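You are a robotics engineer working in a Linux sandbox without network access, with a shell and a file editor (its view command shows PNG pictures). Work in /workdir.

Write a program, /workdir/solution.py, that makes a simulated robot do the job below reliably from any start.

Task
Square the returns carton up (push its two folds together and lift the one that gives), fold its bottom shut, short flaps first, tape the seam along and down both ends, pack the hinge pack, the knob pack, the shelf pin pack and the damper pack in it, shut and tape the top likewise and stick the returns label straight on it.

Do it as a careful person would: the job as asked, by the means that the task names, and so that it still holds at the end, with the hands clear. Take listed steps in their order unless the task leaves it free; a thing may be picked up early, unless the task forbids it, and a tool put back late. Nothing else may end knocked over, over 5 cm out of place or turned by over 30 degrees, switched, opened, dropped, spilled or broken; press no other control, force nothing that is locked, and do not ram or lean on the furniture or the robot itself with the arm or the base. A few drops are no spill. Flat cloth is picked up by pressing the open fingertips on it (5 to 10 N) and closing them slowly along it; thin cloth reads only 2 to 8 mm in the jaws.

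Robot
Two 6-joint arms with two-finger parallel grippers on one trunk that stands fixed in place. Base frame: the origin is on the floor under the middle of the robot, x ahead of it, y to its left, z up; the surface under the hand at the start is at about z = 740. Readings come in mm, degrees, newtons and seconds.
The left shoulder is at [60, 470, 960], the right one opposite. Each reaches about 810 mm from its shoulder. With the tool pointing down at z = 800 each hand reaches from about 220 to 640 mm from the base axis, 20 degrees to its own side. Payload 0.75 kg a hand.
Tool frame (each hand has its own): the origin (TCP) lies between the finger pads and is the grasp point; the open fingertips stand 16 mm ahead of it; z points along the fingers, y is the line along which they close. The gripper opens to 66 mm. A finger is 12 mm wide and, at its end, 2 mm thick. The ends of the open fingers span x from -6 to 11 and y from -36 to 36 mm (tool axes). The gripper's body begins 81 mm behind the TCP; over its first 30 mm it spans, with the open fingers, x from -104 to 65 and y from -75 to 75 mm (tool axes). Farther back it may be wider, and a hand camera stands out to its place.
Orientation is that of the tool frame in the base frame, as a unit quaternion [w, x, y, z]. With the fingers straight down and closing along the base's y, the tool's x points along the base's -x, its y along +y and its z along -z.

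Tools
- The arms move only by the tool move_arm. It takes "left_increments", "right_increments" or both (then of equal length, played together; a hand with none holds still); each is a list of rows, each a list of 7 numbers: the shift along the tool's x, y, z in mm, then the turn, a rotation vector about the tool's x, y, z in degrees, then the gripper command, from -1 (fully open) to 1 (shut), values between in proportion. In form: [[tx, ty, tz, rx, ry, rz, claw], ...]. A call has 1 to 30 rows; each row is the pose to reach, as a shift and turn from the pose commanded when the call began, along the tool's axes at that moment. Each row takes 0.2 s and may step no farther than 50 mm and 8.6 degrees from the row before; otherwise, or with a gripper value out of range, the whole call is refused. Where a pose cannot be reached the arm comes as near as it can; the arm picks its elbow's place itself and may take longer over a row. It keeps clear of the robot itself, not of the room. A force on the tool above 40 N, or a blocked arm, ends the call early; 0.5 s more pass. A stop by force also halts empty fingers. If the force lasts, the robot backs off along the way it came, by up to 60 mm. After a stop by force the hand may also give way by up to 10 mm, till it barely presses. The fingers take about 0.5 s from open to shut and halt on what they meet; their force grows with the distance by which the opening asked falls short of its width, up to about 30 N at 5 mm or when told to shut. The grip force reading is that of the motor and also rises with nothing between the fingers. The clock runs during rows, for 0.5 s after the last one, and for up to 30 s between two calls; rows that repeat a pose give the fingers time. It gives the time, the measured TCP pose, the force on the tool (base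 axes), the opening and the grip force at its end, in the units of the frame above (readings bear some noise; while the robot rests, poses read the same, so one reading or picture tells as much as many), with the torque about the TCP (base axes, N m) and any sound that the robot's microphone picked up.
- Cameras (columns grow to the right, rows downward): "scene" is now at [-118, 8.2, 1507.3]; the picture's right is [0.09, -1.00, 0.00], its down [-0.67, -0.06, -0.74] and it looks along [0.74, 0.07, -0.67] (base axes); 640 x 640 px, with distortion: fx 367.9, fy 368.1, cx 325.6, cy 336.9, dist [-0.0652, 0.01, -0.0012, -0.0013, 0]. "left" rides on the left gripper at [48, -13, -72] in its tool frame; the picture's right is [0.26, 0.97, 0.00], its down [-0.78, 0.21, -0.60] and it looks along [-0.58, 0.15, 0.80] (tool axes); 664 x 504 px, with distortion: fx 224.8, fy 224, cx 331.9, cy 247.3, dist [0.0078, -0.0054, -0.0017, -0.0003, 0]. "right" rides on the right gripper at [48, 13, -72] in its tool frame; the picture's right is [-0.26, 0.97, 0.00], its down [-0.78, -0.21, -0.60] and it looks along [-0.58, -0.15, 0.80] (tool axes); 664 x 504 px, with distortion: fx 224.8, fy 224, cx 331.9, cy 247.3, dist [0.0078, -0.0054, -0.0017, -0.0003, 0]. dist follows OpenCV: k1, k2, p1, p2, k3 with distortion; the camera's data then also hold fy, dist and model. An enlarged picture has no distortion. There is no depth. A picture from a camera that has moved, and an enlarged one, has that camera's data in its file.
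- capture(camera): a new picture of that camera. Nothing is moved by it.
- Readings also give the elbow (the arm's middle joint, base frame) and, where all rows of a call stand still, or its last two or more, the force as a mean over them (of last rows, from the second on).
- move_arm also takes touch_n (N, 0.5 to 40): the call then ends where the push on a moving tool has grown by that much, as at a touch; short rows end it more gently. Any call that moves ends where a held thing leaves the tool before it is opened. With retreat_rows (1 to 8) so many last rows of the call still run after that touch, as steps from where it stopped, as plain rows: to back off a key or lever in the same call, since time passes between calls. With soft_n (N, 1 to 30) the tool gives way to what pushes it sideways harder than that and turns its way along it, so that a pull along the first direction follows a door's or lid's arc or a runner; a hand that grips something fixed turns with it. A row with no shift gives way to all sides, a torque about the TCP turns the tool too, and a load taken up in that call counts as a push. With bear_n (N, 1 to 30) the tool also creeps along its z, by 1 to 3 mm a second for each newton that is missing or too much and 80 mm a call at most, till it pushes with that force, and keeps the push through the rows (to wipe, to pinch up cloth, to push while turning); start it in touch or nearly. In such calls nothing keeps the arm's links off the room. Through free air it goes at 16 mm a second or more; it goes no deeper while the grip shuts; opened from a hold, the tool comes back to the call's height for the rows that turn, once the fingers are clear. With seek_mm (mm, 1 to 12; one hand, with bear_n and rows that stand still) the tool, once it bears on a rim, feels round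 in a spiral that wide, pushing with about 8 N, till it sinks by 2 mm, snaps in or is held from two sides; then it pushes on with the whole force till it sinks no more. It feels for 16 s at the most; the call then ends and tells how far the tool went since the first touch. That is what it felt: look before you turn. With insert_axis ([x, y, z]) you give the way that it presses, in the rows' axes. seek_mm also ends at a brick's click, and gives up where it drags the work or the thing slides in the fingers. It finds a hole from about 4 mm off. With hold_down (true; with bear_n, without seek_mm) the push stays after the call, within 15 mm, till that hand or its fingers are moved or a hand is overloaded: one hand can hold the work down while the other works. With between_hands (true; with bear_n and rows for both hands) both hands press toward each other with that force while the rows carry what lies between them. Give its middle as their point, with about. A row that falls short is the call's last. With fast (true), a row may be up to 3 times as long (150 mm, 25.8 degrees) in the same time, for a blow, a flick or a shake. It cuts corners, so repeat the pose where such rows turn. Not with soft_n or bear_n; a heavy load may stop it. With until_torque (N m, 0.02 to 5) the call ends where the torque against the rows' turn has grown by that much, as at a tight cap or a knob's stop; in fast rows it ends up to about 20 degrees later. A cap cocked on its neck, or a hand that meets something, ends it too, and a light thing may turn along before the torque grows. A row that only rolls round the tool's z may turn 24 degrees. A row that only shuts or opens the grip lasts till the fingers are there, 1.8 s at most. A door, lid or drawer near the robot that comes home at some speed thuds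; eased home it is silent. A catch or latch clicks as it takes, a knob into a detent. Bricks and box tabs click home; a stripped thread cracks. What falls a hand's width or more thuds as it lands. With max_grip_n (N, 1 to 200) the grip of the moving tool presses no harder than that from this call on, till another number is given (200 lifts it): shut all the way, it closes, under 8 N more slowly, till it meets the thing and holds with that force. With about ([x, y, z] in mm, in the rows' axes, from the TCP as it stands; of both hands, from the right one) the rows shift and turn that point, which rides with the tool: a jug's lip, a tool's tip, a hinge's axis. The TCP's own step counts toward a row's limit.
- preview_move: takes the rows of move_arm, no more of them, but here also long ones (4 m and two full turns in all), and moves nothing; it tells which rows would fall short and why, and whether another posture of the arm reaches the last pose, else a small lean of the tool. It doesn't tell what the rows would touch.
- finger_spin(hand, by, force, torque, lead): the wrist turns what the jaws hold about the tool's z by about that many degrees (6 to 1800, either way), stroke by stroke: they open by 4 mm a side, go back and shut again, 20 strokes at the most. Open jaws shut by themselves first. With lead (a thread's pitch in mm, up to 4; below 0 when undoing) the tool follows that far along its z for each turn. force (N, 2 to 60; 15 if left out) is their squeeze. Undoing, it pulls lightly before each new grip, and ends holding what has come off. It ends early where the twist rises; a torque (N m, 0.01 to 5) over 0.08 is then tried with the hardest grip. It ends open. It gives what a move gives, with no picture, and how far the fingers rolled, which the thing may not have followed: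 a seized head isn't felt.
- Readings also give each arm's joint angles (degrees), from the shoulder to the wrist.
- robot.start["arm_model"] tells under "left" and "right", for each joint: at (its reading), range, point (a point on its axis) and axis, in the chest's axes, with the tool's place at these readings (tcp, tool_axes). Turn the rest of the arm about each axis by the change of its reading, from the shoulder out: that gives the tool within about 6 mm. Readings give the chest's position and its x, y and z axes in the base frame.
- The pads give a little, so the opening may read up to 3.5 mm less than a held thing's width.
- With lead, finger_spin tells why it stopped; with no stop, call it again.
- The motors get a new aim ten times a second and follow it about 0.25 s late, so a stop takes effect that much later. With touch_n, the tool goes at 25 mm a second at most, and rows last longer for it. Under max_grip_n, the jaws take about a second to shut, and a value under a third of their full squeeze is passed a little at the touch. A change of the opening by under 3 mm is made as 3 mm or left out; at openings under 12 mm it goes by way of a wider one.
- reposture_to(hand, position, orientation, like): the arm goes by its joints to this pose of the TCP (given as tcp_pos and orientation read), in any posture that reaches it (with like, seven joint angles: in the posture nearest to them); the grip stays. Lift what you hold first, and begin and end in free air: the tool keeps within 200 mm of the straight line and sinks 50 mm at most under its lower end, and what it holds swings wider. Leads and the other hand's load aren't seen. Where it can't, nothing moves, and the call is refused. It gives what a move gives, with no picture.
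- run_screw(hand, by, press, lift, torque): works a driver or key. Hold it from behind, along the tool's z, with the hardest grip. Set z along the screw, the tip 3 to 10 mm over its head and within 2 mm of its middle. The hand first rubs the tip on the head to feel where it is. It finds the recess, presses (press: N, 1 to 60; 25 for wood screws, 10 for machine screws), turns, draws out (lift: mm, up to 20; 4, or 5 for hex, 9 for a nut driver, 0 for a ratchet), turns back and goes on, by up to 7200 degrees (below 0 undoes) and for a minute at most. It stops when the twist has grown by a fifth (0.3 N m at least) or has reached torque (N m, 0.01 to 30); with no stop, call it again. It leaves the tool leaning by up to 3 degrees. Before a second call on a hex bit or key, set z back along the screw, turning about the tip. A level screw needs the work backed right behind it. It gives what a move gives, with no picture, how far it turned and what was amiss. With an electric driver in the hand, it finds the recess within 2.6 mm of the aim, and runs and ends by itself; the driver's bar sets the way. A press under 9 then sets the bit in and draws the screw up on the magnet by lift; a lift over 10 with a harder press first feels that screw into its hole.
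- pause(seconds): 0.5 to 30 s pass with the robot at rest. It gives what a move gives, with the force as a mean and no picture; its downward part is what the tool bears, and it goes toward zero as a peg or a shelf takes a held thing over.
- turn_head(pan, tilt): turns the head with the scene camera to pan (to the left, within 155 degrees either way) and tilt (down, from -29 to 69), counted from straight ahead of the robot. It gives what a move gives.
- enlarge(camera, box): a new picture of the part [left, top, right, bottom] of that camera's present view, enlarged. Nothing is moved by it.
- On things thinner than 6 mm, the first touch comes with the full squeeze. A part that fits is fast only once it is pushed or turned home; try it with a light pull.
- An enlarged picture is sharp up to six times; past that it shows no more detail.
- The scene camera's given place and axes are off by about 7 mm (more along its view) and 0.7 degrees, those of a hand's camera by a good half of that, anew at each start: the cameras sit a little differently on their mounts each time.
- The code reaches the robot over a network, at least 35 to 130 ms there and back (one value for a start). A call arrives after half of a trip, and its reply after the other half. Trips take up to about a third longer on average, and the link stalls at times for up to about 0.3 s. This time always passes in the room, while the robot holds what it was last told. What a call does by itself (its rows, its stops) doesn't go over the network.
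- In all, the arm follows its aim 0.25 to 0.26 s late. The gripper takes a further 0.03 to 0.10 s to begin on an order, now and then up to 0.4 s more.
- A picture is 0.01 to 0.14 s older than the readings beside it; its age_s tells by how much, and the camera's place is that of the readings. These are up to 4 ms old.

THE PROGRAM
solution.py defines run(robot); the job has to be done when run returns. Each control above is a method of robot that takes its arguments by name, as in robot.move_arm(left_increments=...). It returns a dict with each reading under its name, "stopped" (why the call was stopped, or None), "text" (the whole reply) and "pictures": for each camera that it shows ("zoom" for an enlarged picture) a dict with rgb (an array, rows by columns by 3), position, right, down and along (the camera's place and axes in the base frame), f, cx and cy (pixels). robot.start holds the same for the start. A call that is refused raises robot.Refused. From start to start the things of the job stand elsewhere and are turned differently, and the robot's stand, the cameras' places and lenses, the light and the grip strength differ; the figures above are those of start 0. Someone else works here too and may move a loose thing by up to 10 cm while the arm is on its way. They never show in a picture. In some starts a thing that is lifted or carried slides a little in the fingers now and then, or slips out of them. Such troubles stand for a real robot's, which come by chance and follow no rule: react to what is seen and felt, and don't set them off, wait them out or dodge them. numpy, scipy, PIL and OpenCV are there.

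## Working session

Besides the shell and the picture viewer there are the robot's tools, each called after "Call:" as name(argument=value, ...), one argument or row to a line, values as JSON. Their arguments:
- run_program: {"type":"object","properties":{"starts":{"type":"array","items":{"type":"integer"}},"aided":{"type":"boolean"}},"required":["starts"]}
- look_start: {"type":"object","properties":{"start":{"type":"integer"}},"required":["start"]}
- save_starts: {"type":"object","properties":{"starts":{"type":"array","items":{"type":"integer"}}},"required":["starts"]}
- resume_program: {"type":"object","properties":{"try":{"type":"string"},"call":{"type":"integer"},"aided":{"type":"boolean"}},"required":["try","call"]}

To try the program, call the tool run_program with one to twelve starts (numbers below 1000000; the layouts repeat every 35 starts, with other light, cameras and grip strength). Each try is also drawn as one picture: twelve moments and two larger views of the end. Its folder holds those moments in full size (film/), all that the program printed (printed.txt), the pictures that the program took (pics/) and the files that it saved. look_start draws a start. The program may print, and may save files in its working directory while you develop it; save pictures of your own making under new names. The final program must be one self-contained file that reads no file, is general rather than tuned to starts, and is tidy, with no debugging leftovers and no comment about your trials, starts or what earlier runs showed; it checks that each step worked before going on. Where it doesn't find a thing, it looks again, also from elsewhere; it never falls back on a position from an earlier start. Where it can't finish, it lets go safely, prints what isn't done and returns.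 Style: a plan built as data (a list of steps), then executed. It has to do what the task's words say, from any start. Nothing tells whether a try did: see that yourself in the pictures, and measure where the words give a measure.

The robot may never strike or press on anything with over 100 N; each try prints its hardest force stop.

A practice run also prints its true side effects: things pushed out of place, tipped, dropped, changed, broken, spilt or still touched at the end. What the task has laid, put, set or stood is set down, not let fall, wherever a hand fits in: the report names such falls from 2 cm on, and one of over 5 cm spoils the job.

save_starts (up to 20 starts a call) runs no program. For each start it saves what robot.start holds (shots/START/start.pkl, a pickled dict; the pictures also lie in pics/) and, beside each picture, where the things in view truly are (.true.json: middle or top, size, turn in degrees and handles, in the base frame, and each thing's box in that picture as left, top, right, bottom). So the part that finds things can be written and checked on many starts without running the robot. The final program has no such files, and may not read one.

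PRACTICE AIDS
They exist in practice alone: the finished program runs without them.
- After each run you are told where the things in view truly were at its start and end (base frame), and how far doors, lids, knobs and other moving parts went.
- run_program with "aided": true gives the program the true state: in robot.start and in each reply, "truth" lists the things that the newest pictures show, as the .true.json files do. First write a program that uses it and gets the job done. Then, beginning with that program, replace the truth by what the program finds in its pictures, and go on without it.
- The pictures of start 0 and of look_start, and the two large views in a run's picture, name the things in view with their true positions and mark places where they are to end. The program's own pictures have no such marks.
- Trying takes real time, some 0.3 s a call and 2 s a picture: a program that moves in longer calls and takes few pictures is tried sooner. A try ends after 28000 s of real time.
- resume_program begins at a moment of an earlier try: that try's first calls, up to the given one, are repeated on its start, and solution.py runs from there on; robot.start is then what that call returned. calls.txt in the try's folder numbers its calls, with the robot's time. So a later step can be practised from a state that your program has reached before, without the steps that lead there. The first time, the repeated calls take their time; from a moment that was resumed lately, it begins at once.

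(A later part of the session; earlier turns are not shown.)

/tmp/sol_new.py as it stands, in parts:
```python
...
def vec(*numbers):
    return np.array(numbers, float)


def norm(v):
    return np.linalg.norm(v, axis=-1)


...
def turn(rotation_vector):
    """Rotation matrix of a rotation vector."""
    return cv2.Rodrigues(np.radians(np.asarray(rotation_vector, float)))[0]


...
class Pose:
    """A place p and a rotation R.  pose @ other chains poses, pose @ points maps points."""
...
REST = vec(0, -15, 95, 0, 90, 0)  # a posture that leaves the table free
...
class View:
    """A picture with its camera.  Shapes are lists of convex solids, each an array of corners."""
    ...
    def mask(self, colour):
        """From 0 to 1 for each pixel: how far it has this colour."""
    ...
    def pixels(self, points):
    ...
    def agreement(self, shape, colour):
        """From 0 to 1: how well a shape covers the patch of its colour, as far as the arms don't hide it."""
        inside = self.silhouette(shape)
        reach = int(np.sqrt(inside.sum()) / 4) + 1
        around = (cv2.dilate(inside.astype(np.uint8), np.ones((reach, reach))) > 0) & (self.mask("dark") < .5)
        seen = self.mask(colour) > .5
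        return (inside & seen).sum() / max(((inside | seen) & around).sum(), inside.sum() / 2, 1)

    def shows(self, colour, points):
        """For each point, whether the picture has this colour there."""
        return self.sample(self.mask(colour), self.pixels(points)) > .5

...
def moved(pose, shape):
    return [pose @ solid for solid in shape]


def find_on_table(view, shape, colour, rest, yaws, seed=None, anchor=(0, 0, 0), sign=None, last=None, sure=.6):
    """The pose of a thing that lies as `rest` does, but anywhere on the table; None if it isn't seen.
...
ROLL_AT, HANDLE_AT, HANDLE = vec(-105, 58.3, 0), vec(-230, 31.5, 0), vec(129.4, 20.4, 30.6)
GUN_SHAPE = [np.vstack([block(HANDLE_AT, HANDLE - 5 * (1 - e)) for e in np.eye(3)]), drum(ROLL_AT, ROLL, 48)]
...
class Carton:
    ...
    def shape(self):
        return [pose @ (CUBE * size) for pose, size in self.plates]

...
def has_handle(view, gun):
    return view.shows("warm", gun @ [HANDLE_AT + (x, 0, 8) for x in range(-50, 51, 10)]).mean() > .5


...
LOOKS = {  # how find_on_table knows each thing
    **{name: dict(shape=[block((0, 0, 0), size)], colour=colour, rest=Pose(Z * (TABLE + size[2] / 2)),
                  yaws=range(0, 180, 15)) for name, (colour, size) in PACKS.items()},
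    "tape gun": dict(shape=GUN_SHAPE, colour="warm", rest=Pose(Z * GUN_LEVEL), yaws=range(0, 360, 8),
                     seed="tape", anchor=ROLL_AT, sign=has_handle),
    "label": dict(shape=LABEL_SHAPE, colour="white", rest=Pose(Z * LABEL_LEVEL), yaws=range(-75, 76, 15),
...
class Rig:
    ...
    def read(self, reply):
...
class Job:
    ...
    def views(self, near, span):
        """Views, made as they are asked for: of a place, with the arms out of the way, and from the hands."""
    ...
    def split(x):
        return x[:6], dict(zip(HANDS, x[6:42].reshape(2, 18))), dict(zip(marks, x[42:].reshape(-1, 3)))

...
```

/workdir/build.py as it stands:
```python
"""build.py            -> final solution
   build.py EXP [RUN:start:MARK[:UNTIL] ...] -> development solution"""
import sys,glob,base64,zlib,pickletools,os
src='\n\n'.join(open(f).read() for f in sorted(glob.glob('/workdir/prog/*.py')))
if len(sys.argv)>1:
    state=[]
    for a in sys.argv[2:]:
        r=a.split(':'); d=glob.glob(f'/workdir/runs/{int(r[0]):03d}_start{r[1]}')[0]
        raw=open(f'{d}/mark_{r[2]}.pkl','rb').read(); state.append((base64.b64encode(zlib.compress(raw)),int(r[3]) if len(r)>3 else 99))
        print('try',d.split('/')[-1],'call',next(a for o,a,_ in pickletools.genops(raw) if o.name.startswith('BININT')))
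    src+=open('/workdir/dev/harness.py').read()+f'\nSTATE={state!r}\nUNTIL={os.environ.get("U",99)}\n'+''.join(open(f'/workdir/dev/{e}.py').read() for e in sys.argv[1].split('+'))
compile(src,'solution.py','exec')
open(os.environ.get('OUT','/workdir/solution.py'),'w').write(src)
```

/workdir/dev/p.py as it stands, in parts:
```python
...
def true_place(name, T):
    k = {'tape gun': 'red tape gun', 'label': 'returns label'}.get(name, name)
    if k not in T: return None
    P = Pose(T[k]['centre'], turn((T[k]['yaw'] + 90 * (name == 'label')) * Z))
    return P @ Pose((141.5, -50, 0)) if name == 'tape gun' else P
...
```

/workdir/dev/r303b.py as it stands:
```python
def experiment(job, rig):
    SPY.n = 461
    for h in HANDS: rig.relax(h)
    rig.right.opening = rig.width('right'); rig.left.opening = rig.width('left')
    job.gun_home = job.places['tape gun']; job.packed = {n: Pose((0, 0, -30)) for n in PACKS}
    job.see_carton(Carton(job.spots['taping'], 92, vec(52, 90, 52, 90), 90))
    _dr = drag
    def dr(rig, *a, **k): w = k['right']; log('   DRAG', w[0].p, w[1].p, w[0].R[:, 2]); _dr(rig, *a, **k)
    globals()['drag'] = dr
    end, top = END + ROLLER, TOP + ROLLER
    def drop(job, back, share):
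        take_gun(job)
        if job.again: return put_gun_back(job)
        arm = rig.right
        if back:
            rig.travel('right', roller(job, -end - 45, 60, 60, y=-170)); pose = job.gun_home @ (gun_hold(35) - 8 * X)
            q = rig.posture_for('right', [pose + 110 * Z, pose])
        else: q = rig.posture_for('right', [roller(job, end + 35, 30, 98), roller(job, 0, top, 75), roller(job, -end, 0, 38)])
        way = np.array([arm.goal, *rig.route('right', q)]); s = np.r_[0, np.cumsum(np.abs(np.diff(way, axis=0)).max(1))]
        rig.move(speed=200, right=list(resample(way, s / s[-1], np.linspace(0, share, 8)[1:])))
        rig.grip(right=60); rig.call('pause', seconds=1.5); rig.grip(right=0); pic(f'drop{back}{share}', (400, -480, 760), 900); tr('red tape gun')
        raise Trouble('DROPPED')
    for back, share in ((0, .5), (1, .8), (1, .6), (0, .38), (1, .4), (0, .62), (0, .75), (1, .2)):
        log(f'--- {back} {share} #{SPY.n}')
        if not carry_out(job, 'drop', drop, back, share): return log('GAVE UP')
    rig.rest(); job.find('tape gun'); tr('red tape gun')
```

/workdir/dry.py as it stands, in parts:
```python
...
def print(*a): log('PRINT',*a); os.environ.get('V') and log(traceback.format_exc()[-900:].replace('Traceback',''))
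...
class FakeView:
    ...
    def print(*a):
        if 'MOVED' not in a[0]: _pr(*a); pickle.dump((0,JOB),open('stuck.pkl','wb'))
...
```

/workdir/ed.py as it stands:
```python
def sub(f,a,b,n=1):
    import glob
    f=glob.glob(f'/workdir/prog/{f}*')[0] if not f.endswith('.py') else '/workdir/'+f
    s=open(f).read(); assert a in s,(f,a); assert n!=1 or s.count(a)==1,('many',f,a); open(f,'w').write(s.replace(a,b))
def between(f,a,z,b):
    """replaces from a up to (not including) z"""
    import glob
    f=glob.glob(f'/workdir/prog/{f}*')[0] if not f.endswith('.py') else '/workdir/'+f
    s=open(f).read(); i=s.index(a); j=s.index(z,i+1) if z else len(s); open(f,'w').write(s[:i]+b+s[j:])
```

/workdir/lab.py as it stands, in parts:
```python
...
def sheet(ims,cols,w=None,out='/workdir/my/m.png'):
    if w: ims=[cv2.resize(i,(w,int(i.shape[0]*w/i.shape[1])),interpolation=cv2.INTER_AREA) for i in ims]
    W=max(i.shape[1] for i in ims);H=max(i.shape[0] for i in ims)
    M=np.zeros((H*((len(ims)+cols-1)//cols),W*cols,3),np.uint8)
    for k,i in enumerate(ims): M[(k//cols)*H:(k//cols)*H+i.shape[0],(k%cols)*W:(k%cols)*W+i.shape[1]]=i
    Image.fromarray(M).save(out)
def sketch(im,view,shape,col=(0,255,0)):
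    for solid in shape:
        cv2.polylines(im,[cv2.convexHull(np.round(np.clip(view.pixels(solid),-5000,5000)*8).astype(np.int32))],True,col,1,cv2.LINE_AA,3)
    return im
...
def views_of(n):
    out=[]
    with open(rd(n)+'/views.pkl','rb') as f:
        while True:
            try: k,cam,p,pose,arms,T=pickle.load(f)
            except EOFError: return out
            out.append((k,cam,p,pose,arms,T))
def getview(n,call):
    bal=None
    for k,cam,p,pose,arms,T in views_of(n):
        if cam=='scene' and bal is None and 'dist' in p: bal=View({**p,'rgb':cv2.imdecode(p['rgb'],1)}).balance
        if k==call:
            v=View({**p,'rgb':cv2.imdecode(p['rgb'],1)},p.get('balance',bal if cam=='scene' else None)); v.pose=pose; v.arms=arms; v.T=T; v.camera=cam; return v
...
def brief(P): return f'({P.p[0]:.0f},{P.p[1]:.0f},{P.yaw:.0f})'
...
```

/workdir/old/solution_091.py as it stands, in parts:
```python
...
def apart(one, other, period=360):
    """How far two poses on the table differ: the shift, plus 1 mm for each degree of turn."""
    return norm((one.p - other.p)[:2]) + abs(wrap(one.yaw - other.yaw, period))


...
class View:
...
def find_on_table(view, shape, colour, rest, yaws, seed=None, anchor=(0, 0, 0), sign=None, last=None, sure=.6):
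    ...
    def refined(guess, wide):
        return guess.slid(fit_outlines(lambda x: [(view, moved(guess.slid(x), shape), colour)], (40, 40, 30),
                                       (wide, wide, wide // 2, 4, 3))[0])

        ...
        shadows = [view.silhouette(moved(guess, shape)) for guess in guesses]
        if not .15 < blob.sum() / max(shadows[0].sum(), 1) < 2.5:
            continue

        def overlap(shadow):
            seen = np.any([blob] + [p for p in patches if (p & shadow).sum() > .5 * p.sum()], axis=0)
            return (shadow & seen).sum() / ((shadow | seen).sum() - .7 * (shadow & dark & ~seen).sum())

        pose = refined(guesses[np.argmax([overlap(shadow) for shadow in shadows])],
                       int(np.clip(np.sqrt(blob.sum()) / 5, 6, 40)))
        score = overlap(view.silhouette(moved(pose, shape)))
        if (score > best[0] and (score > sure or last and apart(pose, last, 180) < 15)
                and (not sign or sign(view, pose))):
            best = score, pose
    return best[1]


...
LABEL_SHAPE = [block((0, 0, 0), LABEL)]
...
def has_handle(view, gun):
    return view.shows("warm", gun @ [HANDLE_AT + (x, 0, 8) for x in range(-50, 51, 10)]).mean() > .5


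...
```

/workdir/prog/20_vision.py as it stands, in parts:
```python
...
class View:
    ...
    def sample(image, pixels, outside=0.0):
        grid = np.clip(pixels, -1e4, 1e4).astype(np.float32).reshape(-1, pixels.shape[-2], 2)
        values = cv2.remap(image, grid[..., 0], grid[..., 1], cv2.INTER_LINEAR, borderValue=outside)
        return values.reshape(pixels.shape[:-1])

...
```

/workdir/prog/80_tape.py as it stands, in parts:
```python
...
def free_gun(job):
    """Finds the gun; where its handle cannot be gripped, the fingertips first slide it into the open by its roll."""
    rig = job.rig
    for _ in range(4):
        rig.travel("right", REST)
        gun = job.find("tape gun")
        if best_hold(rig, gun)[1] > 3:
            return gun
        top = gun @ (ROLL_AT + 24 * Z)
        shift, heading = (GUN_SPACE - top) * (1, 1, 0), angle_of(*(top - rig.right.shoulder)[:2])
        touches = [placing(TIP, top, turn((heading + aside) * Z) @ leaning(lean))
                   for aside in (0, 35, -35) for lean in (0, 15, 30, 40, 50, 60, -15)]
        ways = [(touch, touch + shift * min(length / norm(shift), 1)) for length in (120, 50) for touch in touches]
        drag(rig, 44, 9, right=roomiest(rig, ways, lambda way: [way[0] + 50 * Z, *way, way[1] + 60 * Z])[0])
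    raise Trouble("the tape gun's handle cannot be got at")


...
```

```bash
cd /workdir; ls runs | tail -3; ls runs/097_start303/pics/*.png | sed 's/.*\///' | sort -n | head -18 | tr '\n' ' '; ls runs/097_start303/film; python3 - <<'E'
import glob,cv2,numpy as np
fs=sorted(glob.glob('/workdir/runs/097_start303/pics/*.png'),key=lambda f:int(f.split('/')[-1].split('_')[0]))
sel=[fs[8],fs[10]]+sorted(glob.glob('/workdir/runs/097_start303/film/*.png'))[3:7]
ims=[cv2.resize(cv2.imread(f),(440,440),interpolation=cv2.INTER_AREA) for f in sel]
cv2.imwrite('/workdir/my/m.png',np.vstack([np.hstack(ims[:3]),np.hstack(ims[3:6])]))
E
```

```text
095_start303
096_start303
097_start303
518_zoom.png 520_zoom.png 528_zoom.png 531_right.png 538_zoom.png 539_right.png 544_zoom.png 548_zoom.png 549_zoom.png 552_zoom.png 560_zoom.png 567_zoom.png 574_zoom.png 584_zoom.png 585_zoom.png 587_zoom.png 595_zoom.png 602_zoom.png 00_1068s.png
01_1125s.png
02_1125s.png
03_1186s.png
04_1248s.png
05_1315s.png
06_1315s.png
07_1386s.png
08_1459s.png
09_1538s.png
10_1538s.png
11_1614s.png
```

View /workdir/my/m.png

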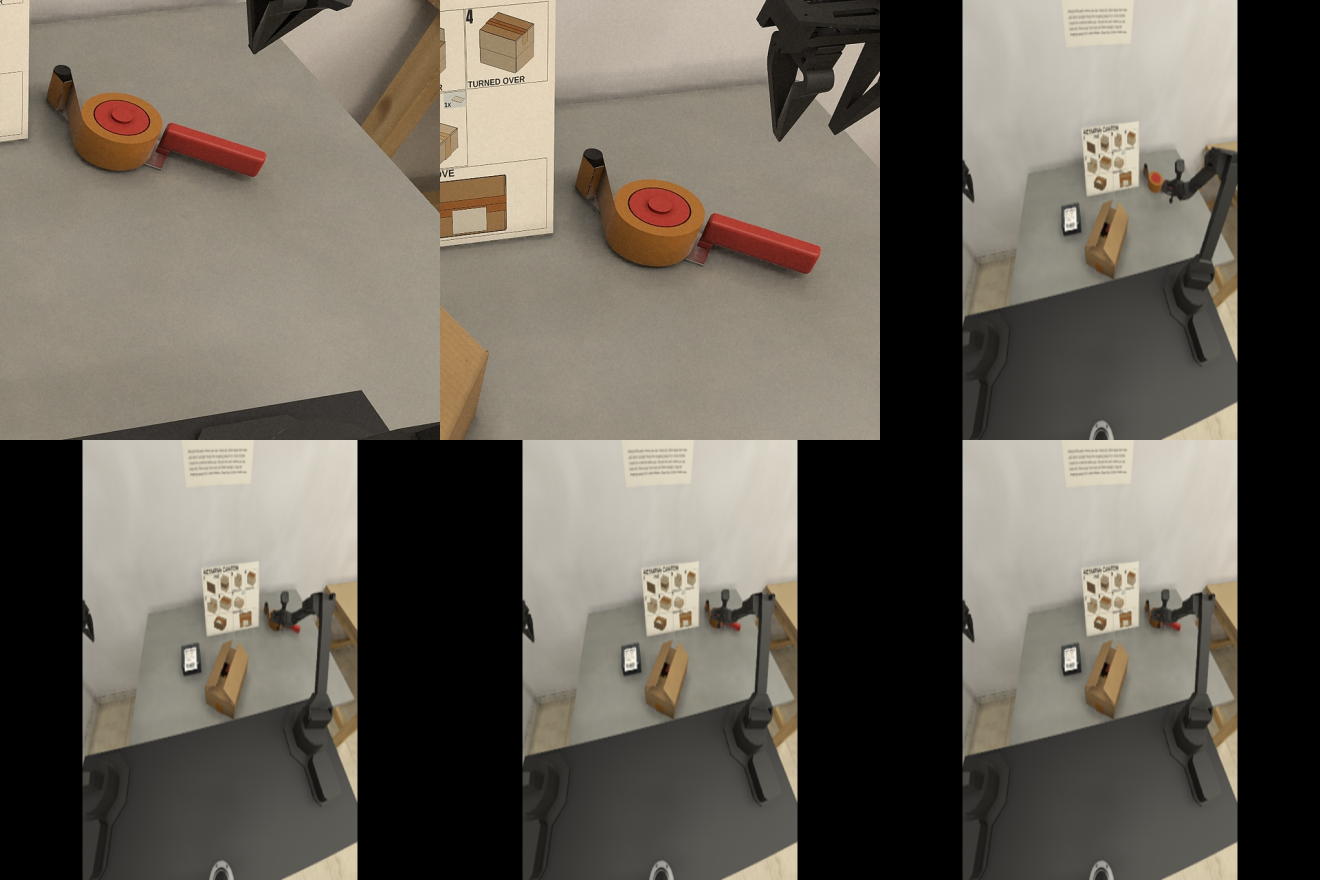

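```bash
cd /workdir && sed -n 1,112p prog/20_vision.py; sed -n 20,60p lab.py
```

```text
# -------------------------------------------------------------------- vision

COLOURS = {  # hue from, hue to, saturation from, saturation to; after white balance
    "card": (24, 38, .23, .6), "tape": (22, 35, .57, 1), "brown": (20, 38, .23, 1), "warm": (-12, 36, .36, 1),
    "yellow": (37, 50, .4, 1), "red": (-12, 14, .36, 1), "green": (115, 150, .22, 1), "blue": (205, 226, .32, 1),
}


class View:
    """A picture with its camera.  Shapes are lists of convex solids, each an array of corners."""

    def __init__(self, picture, balance=None):
        frame = np.column_stack([picture["right"], picture["down"], picture["along"]])
        self.told = self.pose = Pose(picture["position"], Rotation.from_matrix(frame).as_matrix())
        self.lens = np.array([[picture["f"], 0, picture["cx"]],
                              [0, picture.get("fy", picture["f"]), picture["cy"]], [0, 0, 1]])
        self.distortion = np.array(picture.get("dist", np.zeros(5)), float)
        self.rgb = picture["rgb"]
        self.balance = self.grey() if balance is None else balance
        even = cv2.GaussianBlur((self.rgb / self.balance / 255).astype(np.float32), (0, 0), .7)
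        self.hue, self.saturation, self.value = cv2.split(cv2.cvtColor(even, cv2.COLOR_RGB2HSV))
        self.masks = {}

    def grey(self):
        """The camera's colour cast, from the many grey pixels."""
        pixels = self.rgb.reshape(-1, 3)[::7].astype(float)
        level = pixels.mean(1)
        plain = (level > 60) & (pixels.max(1) < 250) & (np.ptp(pixels, axis=1) < .3 * level)
        return np.median(pixels[plain] / level[plain, None], axis=0) if plain.sum() > 100 else np.ones(3)

    def mask(self, colour):
        """From 0 to 1 for each pixel: how far it has this colour."""
        if colour not in self.masks:
            if colour == "dark":
                found = (self.value < .27) & (self.saturation < .3) | (self.value < .1)
            elif colour == "white":
                table = self.pixels([(x, y, TABLE) for x in range(280, 620, 15) for y in range(-600, 330, 15)])
                value = self.sample(self.value * (self.saturation < .15), table)
                found = (self.saturation < .2) & (self.value > 1.2 * np.median(np.r_[value[value > .28], .5]))
                found = binary_fill_holes(found)
            else:
                first, last, pale, deep = COLOURS[colour]
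                found = (((self.hue - first) % 360 < last - first) & (self.value > .1)
                         & (self.saturation > pale) & (self.saturation <= deep))
            self.masks[colour] = cv2.GaussianBlur(found.astype(np.float32), (0, 0), .8)
        return self.masks[colour]

    def pixels(self, points):
        seen = (np.asarray(points, float) - self.pose.p) @ self.pose.R
        depth = np.maximum(seen[..., 2], 5)
        x, y = seen[..., 0] / depth, seen[..., 1] / depth
        k1, k2, p1, p2, _ = self.distortion
        r2 = np.minimum(x * x + y * y, 3.5)
        gain = 1 + k1 * r2 + k2 * r2 ** 2
        bent = np.stack([x * gain + 2 * p1 * x * y + p2 * (r2 + 2 * x * x),
                         y * gain + p1 * (r2 + 2 * y * y) + 2 * p2 * x * y], -1)
        return bent * self.lens.diagonal()[:2] + self.lens[:2, 2]

    def on_level(self, pixels, z):
        """Where the rays through these pixels meet the level z."""
        flat = cv2.undistortPoints(np.asarray(pixels, float).reshape(-1, 1, 2), self.lens, self.distortion)[:, 0]
        rays = np.column_stack([flat, np.ones(len(flat))]) @ self.pose.R.T
        return self.pose.p + rays * (z - self.pose.p[2]) / np.minimum(rays[:, 2:], -1e-3)

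    @staticmethod
    def sample(image, pixels, outside=0.0):
        grid = np.clip(pixels, -1e4, 1e4).astype(np.float32).reshape(-1, pixels.shape[-2], 2)
        values = cv2.remap(image, grid[..., 0], grid[..., 1], cv2.INTER_LINEAR, borderValue=outside)
        return values.reshape(pixels.shape[:-1])

    def silhouette(self, shape):
        image = np.zeros(self.value.shape, np.uint8)
        for solid in shape:
            corners = np.round(np.clip(self.pixels(solid), -5000, 5000) * 8).astype(np.int32)
            cv2.fillConvexPoly(image, cv2.convexHull(corners), 1, shift=3)
        return image > 0

    def outline(self, shape, step):
        """Points on a shape's outline: (the two corners they lie between, share, pixel, outward normal)."""
        corners = np.vstack(shape)
        at, depth = self.pixels(corners), (corners - self.pose.p) @ self.pose.R[:, 2]
        hulls, rows, first = [], [], 0
        for owner, solid in enumerate(shape):
            hull = first + cv2.convexHull(at[first:first + len(solid)].astype(np.float32), returnPoints=False).ravel()
            hulls.append(hull)
            first += len(solid)
            for a, b in zip(hull, np.roll(hull, -1)):
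                count = min(int(norm(at[a] - at[b]) / step + .5), 60) if depth[hull].min() > 15 else 0
                rows += [(a, b, owner, (k + .5) / count) for k in range(count)]
        rows = np.array(rows).reshape(-1, 4)
        ends, owners, share = rows[:, :2].astype(int), rows[:, 2], rows[:, 3:]
        pixel = self.pixels(corners[ends[:, 0]] * (1 - share) + corners[ends[:, 1]] * share)
        edge = at[ends[:, 1]] - at[ends[:, 0]]
        normal = edge[:, ::-1] * (1, -1) / norm(edge)[:, None]
        free = np.all((pixel > 3) & (pixel < np.array(self.value.shape[::-1]) - 4), axis=1)
        slot = 7 * self.lens[0, 0] / depth[ends].mean(1)[:, None]
        for owner, hull in enumerate(hulls):
            side = np.roll(at[hull], -1, 0) - at[hull]
            for beyond in (.5, slot):
                ray = (pixel + normal * beyond)[:, None] - at[hull]
                free &= (owners == owner) | np.any(ray[..., 0] * side[:, 1] >= ray[..., 1] * side[:, 0], axis=1)
        return ends[free], share[free], pixel[free], normal[free]

    def match(self, shape, colour, reach, step=6):
        """A shape's outline points, moved to the nearest edge of the colour; hidden ones are left out."""
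        ends, share, pixel, normal = self.outline(shape, step)
        if not len(pixel):
            return ends, share, pixel, normal
        offsets = np.arange(-reach - 3, reach + 4.)
        line = pixel[:, None] + normal[:, None] * offsets[:, None]
        inside = self.sample(self.mask(colour), line)
        hidden = self.sample(self.mask("dark"), line + 4 * normal[:, None], 1.0)
def sketch(im,view,shape,col=(0,255,0)):
    for solid in shape:
        cv2.polylines(im,[cv2.convexHull(np.round(np.clip(view.pixels(solid),-5000,5000)*8).astype(np.int32))],True,col,1,cv2.LINE_AA,3)
    return im
def truth_of(n):
    T={}
    for f in _g.glob(f'/workdir/shots/{n}/pics/*.true.json'):
        d=json.load(open(f)); d=d if isinstance(d,list) else d.get('things',d)
        for t in d: T[t['name']]=t
    return T
def layout_of(n):
    """true poses of the things of layout n (None where the aid doesn't list them)"""
    T=truth_of(n%35); L={}
    P=lambda k,a=0: Pose(T[k]['centre'],turn((T[k]['yaw']+a)*Z))
    b=T['returns carton back wall']; l=T['returns carton left wall']
    e=unit((np.array(b['centre'])-l['centre'])*(1,1,0)); mid=np.array(b['centre'])-85*e
    L['carton']=Pose((mid[0],mid[1],746.6),axes(-np.cross(Z,e),x=e))
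    for k in PACKS: L[k]=P(k) if k in T else None
    L['label']=P('returns label',90) if 'returns label' in T else (P('label feeder',90)@Pose((-26,0,38)) if 'label feeder' in T else None)
    L['tape gun']=P('red tape gun')@Pose((141.5,-50,0)) if 'red tape gun' in T else None
    return L
def views_of(n):
    out=[]
    with open(rd(n)+'/views.pkl','rb') as f:
        while True:
            try: k,cam,p,pose,arms,T=pickle.load(f)
            except EOFError: return out
            out.append((k,cam,p,pose,arms,T))
def getview(n,call):
    bal=None
    for k,cam,p,pose,arms,T in views_of(n):
        if cam=='scene' and bal is None and 'dist' in p: bal=View({**p,'rgb':cv2.imdecode(p['rgb'],1)}).balance
        if k==call:
            v=View({**p,'rgb':cv2.imdecode(p['rgb'],1)},p.get('balance',bal if cam=='scene' else None)); v.pose=pose; v.arms=arms; v.T=T; v.camera=cam; return v
def show(run,a,b,hands=HANDS):
    for n,name,k,r in calls(run):
        if a<=n<=b and 'left_tcp_pos' in r and name not in('capture','enlarge'):
            print(n,name[:4],f"t{r['t']:.1f}",max([len(v) for v in k.values() if isinstance(v,list)]+[0]),*[f"{h[0]}{np.round(r[h+'_tcp_pos']).astype(int)} F{np.round(r[h+'_ft_force']).astype(int)} w{r[h+'_gripper_width']} g{r[h+'_grip_force']}" for h in ([hands] if isinstance(hands,str) else hands)],(r['stopped'] or '')[:70],r.get('heard',''))
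def brief(P): return f'({P.p[0]:.0f},{P.p[1]:.0f},{P.yaw:.0f})'
def ints(a): return ','.join(f'{x:.0f}' for x in a)
```

```bash
cd /workdir && cat > /tmp/q.py <<'E'
exec(open('/workdir/lab.py').read())
ims=[]
for n in (495,505,512):
    v=getview(97,n); P=find_on_table(v,**LOOKS['tape gun'])
    Q=Pose((535,-528,769),turn(-173*Z)) if n<500 else Pose((540,-530,769),turn(-173*Z))
    print(n,P and brief(P),'agree wrong',v.agreement(moved(Q,GUN_SHAPE),'warm'),has_handle(v,Q),v.balance)
    im=v.rgb.copy(); im[v.mask('warm')>.5]=(255,0,255); ims.append(sketch(im,v,moved(Q,GUN_SHAPE)))
sheet(ims,3,400)
# how red the true handle is, over all saved views
import glob
vals=[]
for d in sorted(glob.glob('/workdir/runs/0[6-9]*/views.pkl'))[-60:]:
    r,s=d.split('/')[-2].split('_start'); k=0
    for n,cam,p,pose,arms,T in views_of((int(r),int(s))):
        g=T.get('red tape gun')
        if n>45 and g and g['tilt']<2 and abs(g['centre'][2]-769)<2:
            G=true_place('tape gun',T); pts=G@[HANDLE_AT+(x,0,8) for x in range(-50,51,10)]
            if cam=='scene' and norm(arms['right'][0]-REST)<3 or cam=='right' and norm(arms['right'][1].p-G@vec(-182,31,72))<20:
                v=View({**p,'rgb':cv2.imdecode(p['rgb'],1)},p.get('balance')); v.pose=pose; px=v.pixels(pts)
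                if (px>5).all() and (px<np.array(v.value.shape[::-1])-5).all():
                    vals.append((cam,v.shows('red',pts).mean(),v.shows('warm',pts).mean(),r,s,n)); k+=1
                    if k>3: break
for cam in ('scene','right'):
    a=sorted(v for v in vals if v[0]==cam); print(cam,len(a),[(round(float(x[1]),2),round(float(x[2]),2),*x[3:]) for x in a[:6]])
E
timeout 550 python3 /tmp/q.py
```

```text
495 (535,-528,-173) agree wrong 0.784807064231281 True [1.1 1.  0.9]
505 (763,-532,50) agree wrong 0.8007777887171409 True [1.1 1.  0.9]
512 (767,-536,50) agree wrong 0.7918565338821109 True [1.1 1.  0.9]Traceback (most recent call last):
  File "/tmp/q.py", line 17, in <module>
    G=true_place('tape gun',T); pts=G@[HANDLE_AT+(x,0,8) for x in range(-50,51,10)]
      ^^^^^^^^^^
NameError: name 'true_place' is not defined. Did you mean: 'free_places'?
```

View /workdir/my/m.png

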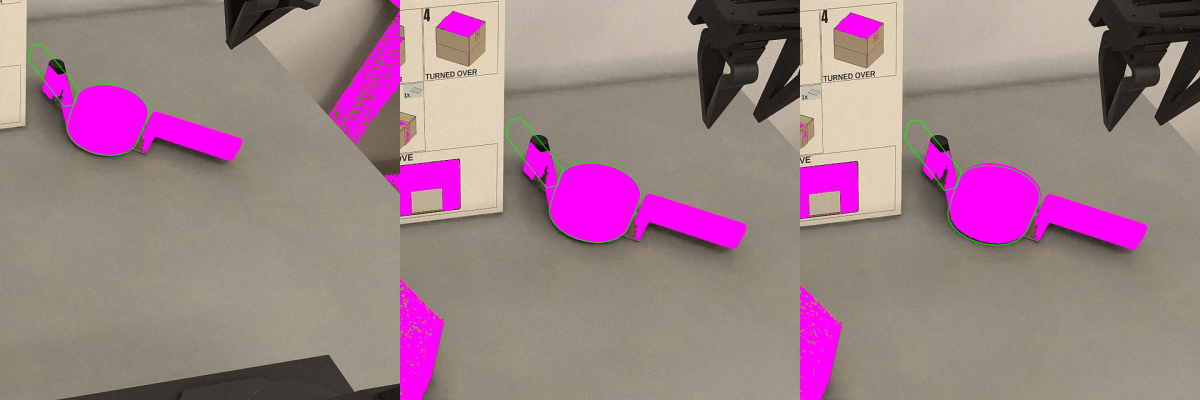

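```bash
cd /workdir && python3 - <<'E'
from ed import *
sub('30','return view.shows("warm", gun @','return view.shows("red", gun @')
sub('20','''        pose = refined(guesses[np.argmax([overlap(shadow) for shadow in shadows])],
                       int(np.clip(np.sqrt(blob.sum()) / 5, 6, 40)))
''','''        fits = [overlap(shadow) + .1 * (not sign or sign(view, guess)) for guess, shadow in zip(guesses, shadows)]
        pose = refined(guesses[np.argmax(fits)], int(np.clip(np.sqrt(blob.sum()) / 5, 6, 40)))
''')
sub('80','for aside in (0, 35, -35) for lean in (0, 15, 30, 40, 50, 60, -15)]','for lean in (0, 15, -15, 25, 35, 45, 50) for aside in (0, 35, -35)]')
E
cat > /tmp/q.py <<'E'
exec(open('/workdir/lab.py').read())
import glob,importlib.util
sp=importlib.util.spec_from_file_location('old','/workdir/old/solution_091.py'); O=importlib.util.module_from_spec(sp); sp.loader.exec_module(O)
def true_place(name, T):
    k = {'tape gun': 'red tape gun', 'label': 'returns label'}.get(name, name)
    if k not in T: return None
    P = Pose(T[k]['centre'], turn((T[k]['yaw'] + 90 * (name == 'label')) * Z))
    return P @ Pose((141.5, -50, 0)) if name == 'tape gun' else P
part=int(sys.argv[1])
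if not part:
    for n in (495,505,512): v=getview(97,n); P=find_on_table(v,**LOOKS['tape gun']); print(n,P and brief(P))
vals=[]; diff=0; cnt={}; t0=time.time()
for d in sorted(glob.glob('/workdir/runs/0[6-9]*/views.pkl'))[::-1][part::2]:
    if time.time()-t0>450: break
    r,s=d.split('/')[-2].split('_start'); k={'scene':0,'right':0,'label':0}
    for n,cam,p,pose,arms,T in views_of((int(r),int(s))):
        if n<45: continue
        g=T.get('red tape gun'); l=T.get('returns label'); todo=[]
        if g and g['tilt']<2 and abs(g['centre'][2]-769)<2 and k.get(cam,9)<1:
            G=true_place('tape gun',T)
            if cam=='scene' and norm(arms['right'][0]-REST)<3 or cam=='right' and norm(arms['right'][1].p-G@vec(-182,31,72))<20: todo.append(('tape gun',cam,G,G@np.vstack(GUN_SHAPE)))
        if l and abs(l['centre'][2]-815)<2 and cam=='scene' and k['label']<1 and norm(arms['left'][0]-REST)<3 and norm(arms['right'][0]-REST)<3:
            G=true_place('label',T); todo.append(('label','label',G,G@LABEL_SHAPE[0]))
        if not todo: continue
        v=View({**p,'rgb':cv2.imdecode(p['rgb'],1)},p.get('balance')); v.pose=pose
        for name,key,G,pts in todo:
            px=v.pixels(pts)
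            if (px>5).all() and (px<np.array(v.value.shape[::-1])-5).all() or cam=='right':
                k[key]+=1; cnt[key]=cnt.get(key,0)+1
                A,B=O.find_on_table(v,**O.LOOKS[name]),find_on_table(v,**LOOKS[name])
                e=[round(apart(x,G)) if x else None for x in (A,B)]
                if (A is None)!=(B is None) or A and apart(A,B)>2 or B and e[1]>12: print('DIFF',r,s,n,key,e)
                if name=='tape gun': vals.append((round(float(v.shows('red',(B or G)@[HANDLE_AT+(x,0,8) for x in range(-50,51,10)]).mean()),2),cam,r,s,n))
print(cnt,sorted(vals)[:6])
E
export OMP_NUM_THREADS=1; timeout 570 python3 /tmp/q.py 0 > /tmp/q0.txt 2>&1 & timeout 570 python3 /tmp/q.py 1 > /tmp/q1.txt 2>&1; wait; cat /tmp/q0.txt /tmp/q1.txt
```

```text
495 (759,-528,50)
505 (763,-532,50)
512 (767,-536,50)
DIFF 097 303 477 right [None, 6]
DIFF 090 271 274 scene [None, 14]
DIFF 084 271 270 scene [None, 14]
DIFF 082 250 53 label [18, 18]
{'label': 8, 'scene': 7, 'right': 2} [(0.82, 'scene', '095', '303', 465), (0.82, 'scene', '097', '303', 466), (1.0, 'right', '095', '303', 479), (1.0, 'right', '097', '303', 477), (1.0, 'scene', '061', '7', 117), (1.0, 'scene', '070', '144', 110)]
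DIFF 087 271 274 scene [None, 14]
DIFF 082 271 178 right [None, 13]
DIFF 063 10 511 right [None, 17]
DIFF 060 9 155 right [None, 2]
{'label': 4, 'scene': 3, 'right': 4} [(0.82, 'scene', '096', '303', 466), (1.0, 'right', '060', '9', 155), (1.0, 'right', '063', '10', 511), (1.0, 'right', '082', '271', 178), (1.0, 'right', '096', '303', 468), (1.0, 'scene', '063', '10', 427)]
```

```bash
cd /workdir && cat > /tmp/q.py <<'E'
exec(open('/workdir/lab.py').read())
import glob,importlib.util
sp=importlib.util.spec_from_file_location('old','/workdir/old/solution_091.py'); O=importlib.util.module_from_spec(sp); sp.loader.exec_module(O)
part=int(sys.argv[1]); vals=[]; n=0
def load(f,bal=None):
    j=json.load(open(f[:-4]+'.json')); j.setdefault('f',j.get('fx')); return View({**j,'rgb':np.array(Image.open(f).convert('RGB'))},bal)
for d in sorted(glob.glob('/workdir/runs/09[123]_*'))[part::2]:
    fs=sorted(glob.glob(d+'/pics/*.png'),key=lambda f:int(f.split('/')[-1].split('_')[0]))
    if not fs: continue
    J=[json.load(open(f[:-4]+'.json')) for f in fs]; z=[k for k,f in enumerate(fs) if 'zoom' in f]
    bal=load([f for f in fs[:z[0]] if 'scene' in f][-1]).balance
    over=[k for k,(f,j) in enumerate(zip(fs,J)) if 'right' in f and k>22 and j['position'][1]<-540 and 880<j['position'][2]<970]
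    for name,k in [('label',z[0]),('tape gun',z[1]),('tape gun',over[0]-1),('tape gun',over[0]),('tape gun',over[-1])]:
        v=load(fs[k],bal if 'zoom' in fs[k] else None); last=None if k in z[:2] else A0
        A,B=O.find_on_table(v,**O.LOOKS[name],last=last and O.Pose(last.p,last.R),sure=.8),find_on_table(v,**LOOKS[name],last=last,sure=.8); n+=1
        if k==z[1]: A0=B
        if (A is None)!=(B is None) or A and apart(A,B)>2 or B is None: print('DIFF',fs[k][14:],name,A and brief(A),B and brief(B))
        if name=='tape gun' and B: vals.append((round(float(v.shows('red',B@[HANDLE_AT+(x,0,8) for x in range(-50,51,10)]).mean()),2),fs[k][14:]))
print(n,sorted(vals)[:4])
E
export OMP_NUM_THREADS=1; timeout 570 python3 /tmp/q.py 0 > /tmp/q0.txt 2>&1 & timeout 570 python3 /tmp/q.py 1 > /tmp/q1.txt 2>&1; wait; cat /tmp/q0.txt /tmp/q1.txt; sed -i 's/^def experiment(job, rig):/ATTEMPTS = 3\ndef experiment(job, rig):/' dev/r303b.py; python3 build.py p+r303b 94:303:1
```

```text
DIFF 092_start292/pics/238_right.png tape gun None (567,-660,11)
DIFF 092_start292/pics/538_right.png tape gun None (564,-665,10)
90 [(0.0, '093_start272/pics/244_right.png'), (0.0, '093_start272/pics/548_right.png'), (1.0, '091_start273/pics/008_zoom.png'), (1.0, '091_start273/pics/220_zoom.png')]
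DIFF 091_start306/pics/512_right.png tape gun None (530,-635,13)
90 [(0.0, '091_start306/pics/212_right.png'), (1.0, '091_start274/pics/008_zoom.png'), (1.0, '091_start274/pics/203_zoom.png'), (1.0, '091_start274/pics/207_right.png')]
try 094_start303 call 40
```

Call:
resume_program(
  try="093_start303",
  call=461,
  aided=true,
)

```text
start 303: the program ran to its end; ended at 1542 s after 220 calls; force stops 0; side effects: none; picture: runs/098_start303/film.png
truly, at the start (base frame, mm): returns carton middle [443.0, -195.0, 742.0], turned -105.0 degrees; hinge pack middle [326.0, 31.0, 759.0], turned -101.0 degrees; returns carton inside top [400.0, -183.0, 828.0], turned -105.0 degrees; knob pack middle [254.0, 218.0, 758.0], turned 4.0 degrees; shelf pin pack middle [414.0, 26.0, 755.0], turned 99.0 degrees; damper pack middle [342.0, 176.0, 756.0], turned -94.0 degrees; returns label middle [495.0, 80.0, 815.0], turned -90.0 degrees; returns carton left bottom flap middle [365.0, -137.0, 749.0], turned to 0.0 degrees (shut 90.0, open 0.0); returns carton front bottom flap middle [352.0, -170.0, 742.0], turned to 0.0 degrees (shut 90.0, open 0.0); returns carton left wall middle [452.0, -161.0, 749.0], turned to 2.0 degrees (shut 90.0, open 0.0); returns carton back bottom flap middle [307.0, -334.0, 752.0], turned to 0.0 degrees (shut 90.0, open 0.0); returns carton back wall middle [398.0, -359.0, 752.0], turned to 178.0 degrees (shut 90.0, open 0.0); label feeder middle [521.0, 80.0, 777.0], turned -90.0 degrees; returns carton left top flap middle [539.0, -185.0, 749.0], turned to 0.0 degrees (shut 90.0, open 0.0); returns carton front top flap middle [533.0, -219.0, 742.0], turned to 0.0 degrees (shut 90.0, open 0.0); returns carton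 back top flap middle [488.0, -383.0, 752.0], turned to 0.0 degrees (shut 90.0, open 0.0)
truly, at the end (base frame, mm): returns carton middle [415.0, -66.0, 792.0], turned -35.0 degrees; shelf pin pack middle [336.0, -119.0, 800.0], turned -35.0 degrees; damper pack middle [413.0, -170.0, 799.0], turned -35.0 degrees; returns label middle [495.0, 80.0, 815.0], turned -90.0 degrees; red tape gun middle [330.0, -522.0, 767.0], turned 56.0 degrees; returns carton back top flap middle [341.0, -184.0, 870.0], turned to 51.9 degrees (shut 90.0, open 0.0); returns carton right top flap middle [432.0, -185.0, 840.0], turned to 88.9 degrees (shut 90.0, open 0.0); returns carton back wall middle [321.0, -212.0, 792.0], turned to 92.2 degrees (shut 90.0, open 0.0); returns carton right wall middle [468.0, -209.0, 792.0], turned to 87.8 degrees (shut 90.0, open 0.0)
truly, parts that move: returns carton left bottom flap turns from 90 (shut) to 0 (open) degrees: 0 at the start, 0 to 89.7 on the way, 89.7 at the end; returns carton front bottom flap turns from 90 (shut) to 0 (open) degrees: 0 at the start, 0 to 90 on the way, 90 at the end; returns carton left wall turns from 90 (shut) to 0 (open) degrees: 2 at the start, 2 to 87.8 on the way, 87.8 at the end; returns carton back bottom flap turns from 90 (shut) to 0 (open) degrees: 0 at the start, 0 to 90 on the way, 90 at the end; returns carton back wall turns from 90 (shut) to 0 (open) degrees: 178 at the start, 92.2 to 178 on the way, 92.2 at the end; returns carton left top flap turns from 90 (shut) to 0 (open) degrees: 0 at the start, 0 to 88.9 on the way, 88.9 at the end; returns carton front top flap turns from 90 (shut) to 0 (open) degrees: 0 at the start, 0 to 51.9 on the way, 51.9 at the end; returns carton back top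 flap turns from 90 (shut) to 0 (open) degrees: 0 at the start, 0 to 51.9 on the way, 51.9 at the end
drop: DROPPED
letting go: the tape gun is nowhere to be seen
drop: the tape gun is nowhere to be seen
letting go: the tape gun is nowhere to be seen
drop: the tape gun is nowhere to be seen
letting go: the tape gun is nowhere to be seen
```

```bash
cd /workdir && grep -v "~" runs/098_start303/log.txt | grep -v " carton (" | grep -v " hold \[" | grep -v "near tape gun" | cut -c1-130 | head -70
```

```text
--- 0 0.5 #464
  #466 tape gun (462,-703,-8) err(-0.8,1.4,-0.0)
   DRAG [ 369.2 -631.7  808.5] [ 462.7 -621.4  808.5] [ 0.  0. -1.]
  #470 feel right 1.7
  #474 tape gun (556,-692,-8) err(-0.9,2.7,0.4)
  #477 tape gun (557,-689,-7) err(-0.7,5.1,0.8)
#487 move_arm: heard: thud
    T rb=90 bat=52 rt=89 | retcar [415 -66 792] y-35 t90 | tapgun [ 483 -532  767] y77 t175
PRINT drop: DROPPED
PRINT letting go: the tape gun is nowhere to be seen
PRINT drop: the tape gun is nowhere to be seen
PRINT letting go: the tape gun is nowhere to be seen
PRINT drop: the tape gun is nowhere to be seen
PRINT letting go: the tape gun is nowhere to be seen
GAVE UP
```

```bash
cd /workdir && cat > /tmp/q2.py <<'E'
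exec(open('/workdir/lab.py').read())
def load(f,bal=None):
    j=json.load(open(f[:-4]+'.json')); j.setdefault('f',j.get('fx')); return View({**j,'rgb':np.array(Image.open(f).convert('RGB'))},bal)
ims=[]
for f in ('093_start272/pics/244','091_start306/pics/212','092_start292/pics/238','091_start306/pics/512'):
    v=load(f'/workdir/runs/{f}_right.png'); P=find_on_table(v,**{**LOOKS['tape gun'],'sign':None,'yaws':range(0,24,4)})
    pts=P@[HANDLE_AT+(x,0,8) for x in range(-50,51,10)]; px=v.pixels(pts)
    print(f,brief(P),'warm',v.shows('warm',pts).mean(),'red',v.shows('red',pts).mean(),'agree',round(v.agreement(moved(P,GUN_SHAPE),'warm'),2),'hue',v.sample(v.hue,px)[::3],'sat',(v.sample(v.saturation,px)[::3]*100).round())
    ims.append(sketch(v.rgb.copy(),v,moved(P,GUN_SHAPE))[:420,140:480])
sheet(ims,4,300)
E
python3 /tmp/q2.py; sed -n 112,150p prog/20_vision.py
```

```text
093_start272/pics/244 (623,-653,10) warm 1.0 red 1.0 agree 0.97 hue [1.9 1.5 1.6 3.2] sat [61. 56. 62. 71.]
091_start306/pics/212 (533,-636,13) warm 1.0 red 1.0 agree 0.97 hue [2.2 1.2 2.4 3.8] sat [60. 54. 56. 74.]
092_start292/pics/238 (567,-660,11) warm 1.0 red 1.0 agree 0.94 hue [1.8 1.1 0.6 3.5] sat [60. 55. 60. 69.]
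091_start306/pics/512 (530,-635,13) warm 1.0 red 1.0 agree 0.97 hue [2.  0.8 1.1 2.8] sat [61. 54. 56. 72.]
        hidden = self.sample(self.mask("dark"), line + 4 * normal[:, None], 1.0)
        edge = (inside[:, 1:-6] > .5) & (inside[:, 3:-4] >= .5) & (inside[:, 4:-3] < .5) & (inside[:, 7:] < .5)
        row, column = np.arange(len(pixel)), np.argmin(np.where(edge, np.abs(offsets[3:-4] + .5), 1e9), axis=1)
        good = edge[row, column] & ((hidden[row, column + 3] < .3) | (colour == "white"))
        before, after = inside[row, column + 3], inside[row, column + 4]
        offset = offsets[column + 3] + (before - .5) / np.maximum(before - after, 1e-3)
        return ends[good], share[good], (pixel + normal * offset[:, None])[good], normal[good]

    def misfit(self, shape, match):
        """Distances in pixels between a shape's outline and the edges matched to it."""
        ends, share, pixel, normal = match
        corners = np.vstack(shape)
        return ((self.pixels(corners[ends[:, 0]] * (1 - share) + corners[ends[:, 1]] * share) - pixel) * normal).sum(1)

    def agreement(self, shape, colour):
        """From 0 to 1: how well a shape covers the patch of its colour, as far as the arms don't hide it."""
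        inside = self.silhouette(shape)
        reach = int(np.sqrt(inside.sum()) / 4) + 1
        around = (cv2.dilate(inside.astype(np.uint8), np.ones((reach, reach))) > 0) & (self.mask("dark") < .5)
        seen = self.mask(colour) > .5
        return (inside & seen).sum() / max(((inside | seen) & around).sum(), inside.sum() / 2, 1)

    def shows(self, colour, points):
        """For each point, whether the picture has this colour there."""
        return self.sample(self.mask(colour), self.pixels(points)) > .5

    def blobs(self, colour, convex=False):
        """Patches of a colour with their holes filled, the largest first."""
        found = cv2.morphologyEx((self.mask(colour) > .5).astype(np.uint8), cv2.MORPH_CLOSE, np.ones((3, 3)))
        outlines = cv2.findContours(found, cv2.RETR_EXTERNAL, cv2.CHAIN_APPROX_SIMPLE)[0]
        outlines = sorted(map(cv2.convexHull, outlines) if convex else outlines, key=cv2.contourArea, reverse=True)
        return [cv2.drawContours(np.zeros_like(found), [outline], 0, 1, -1) > 0
                for outline in outlines[:12] if cv2.contourArea(outline) > 60]


def fit_outlines(sights, spread, reaches=(16, 10, 6, 3), start=None):
    """Finds the numbers x for which the shapes lie on the edges that the pictures show.

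    sights(x) lists (view, shape, colour) and may also move the views' cameras;
```

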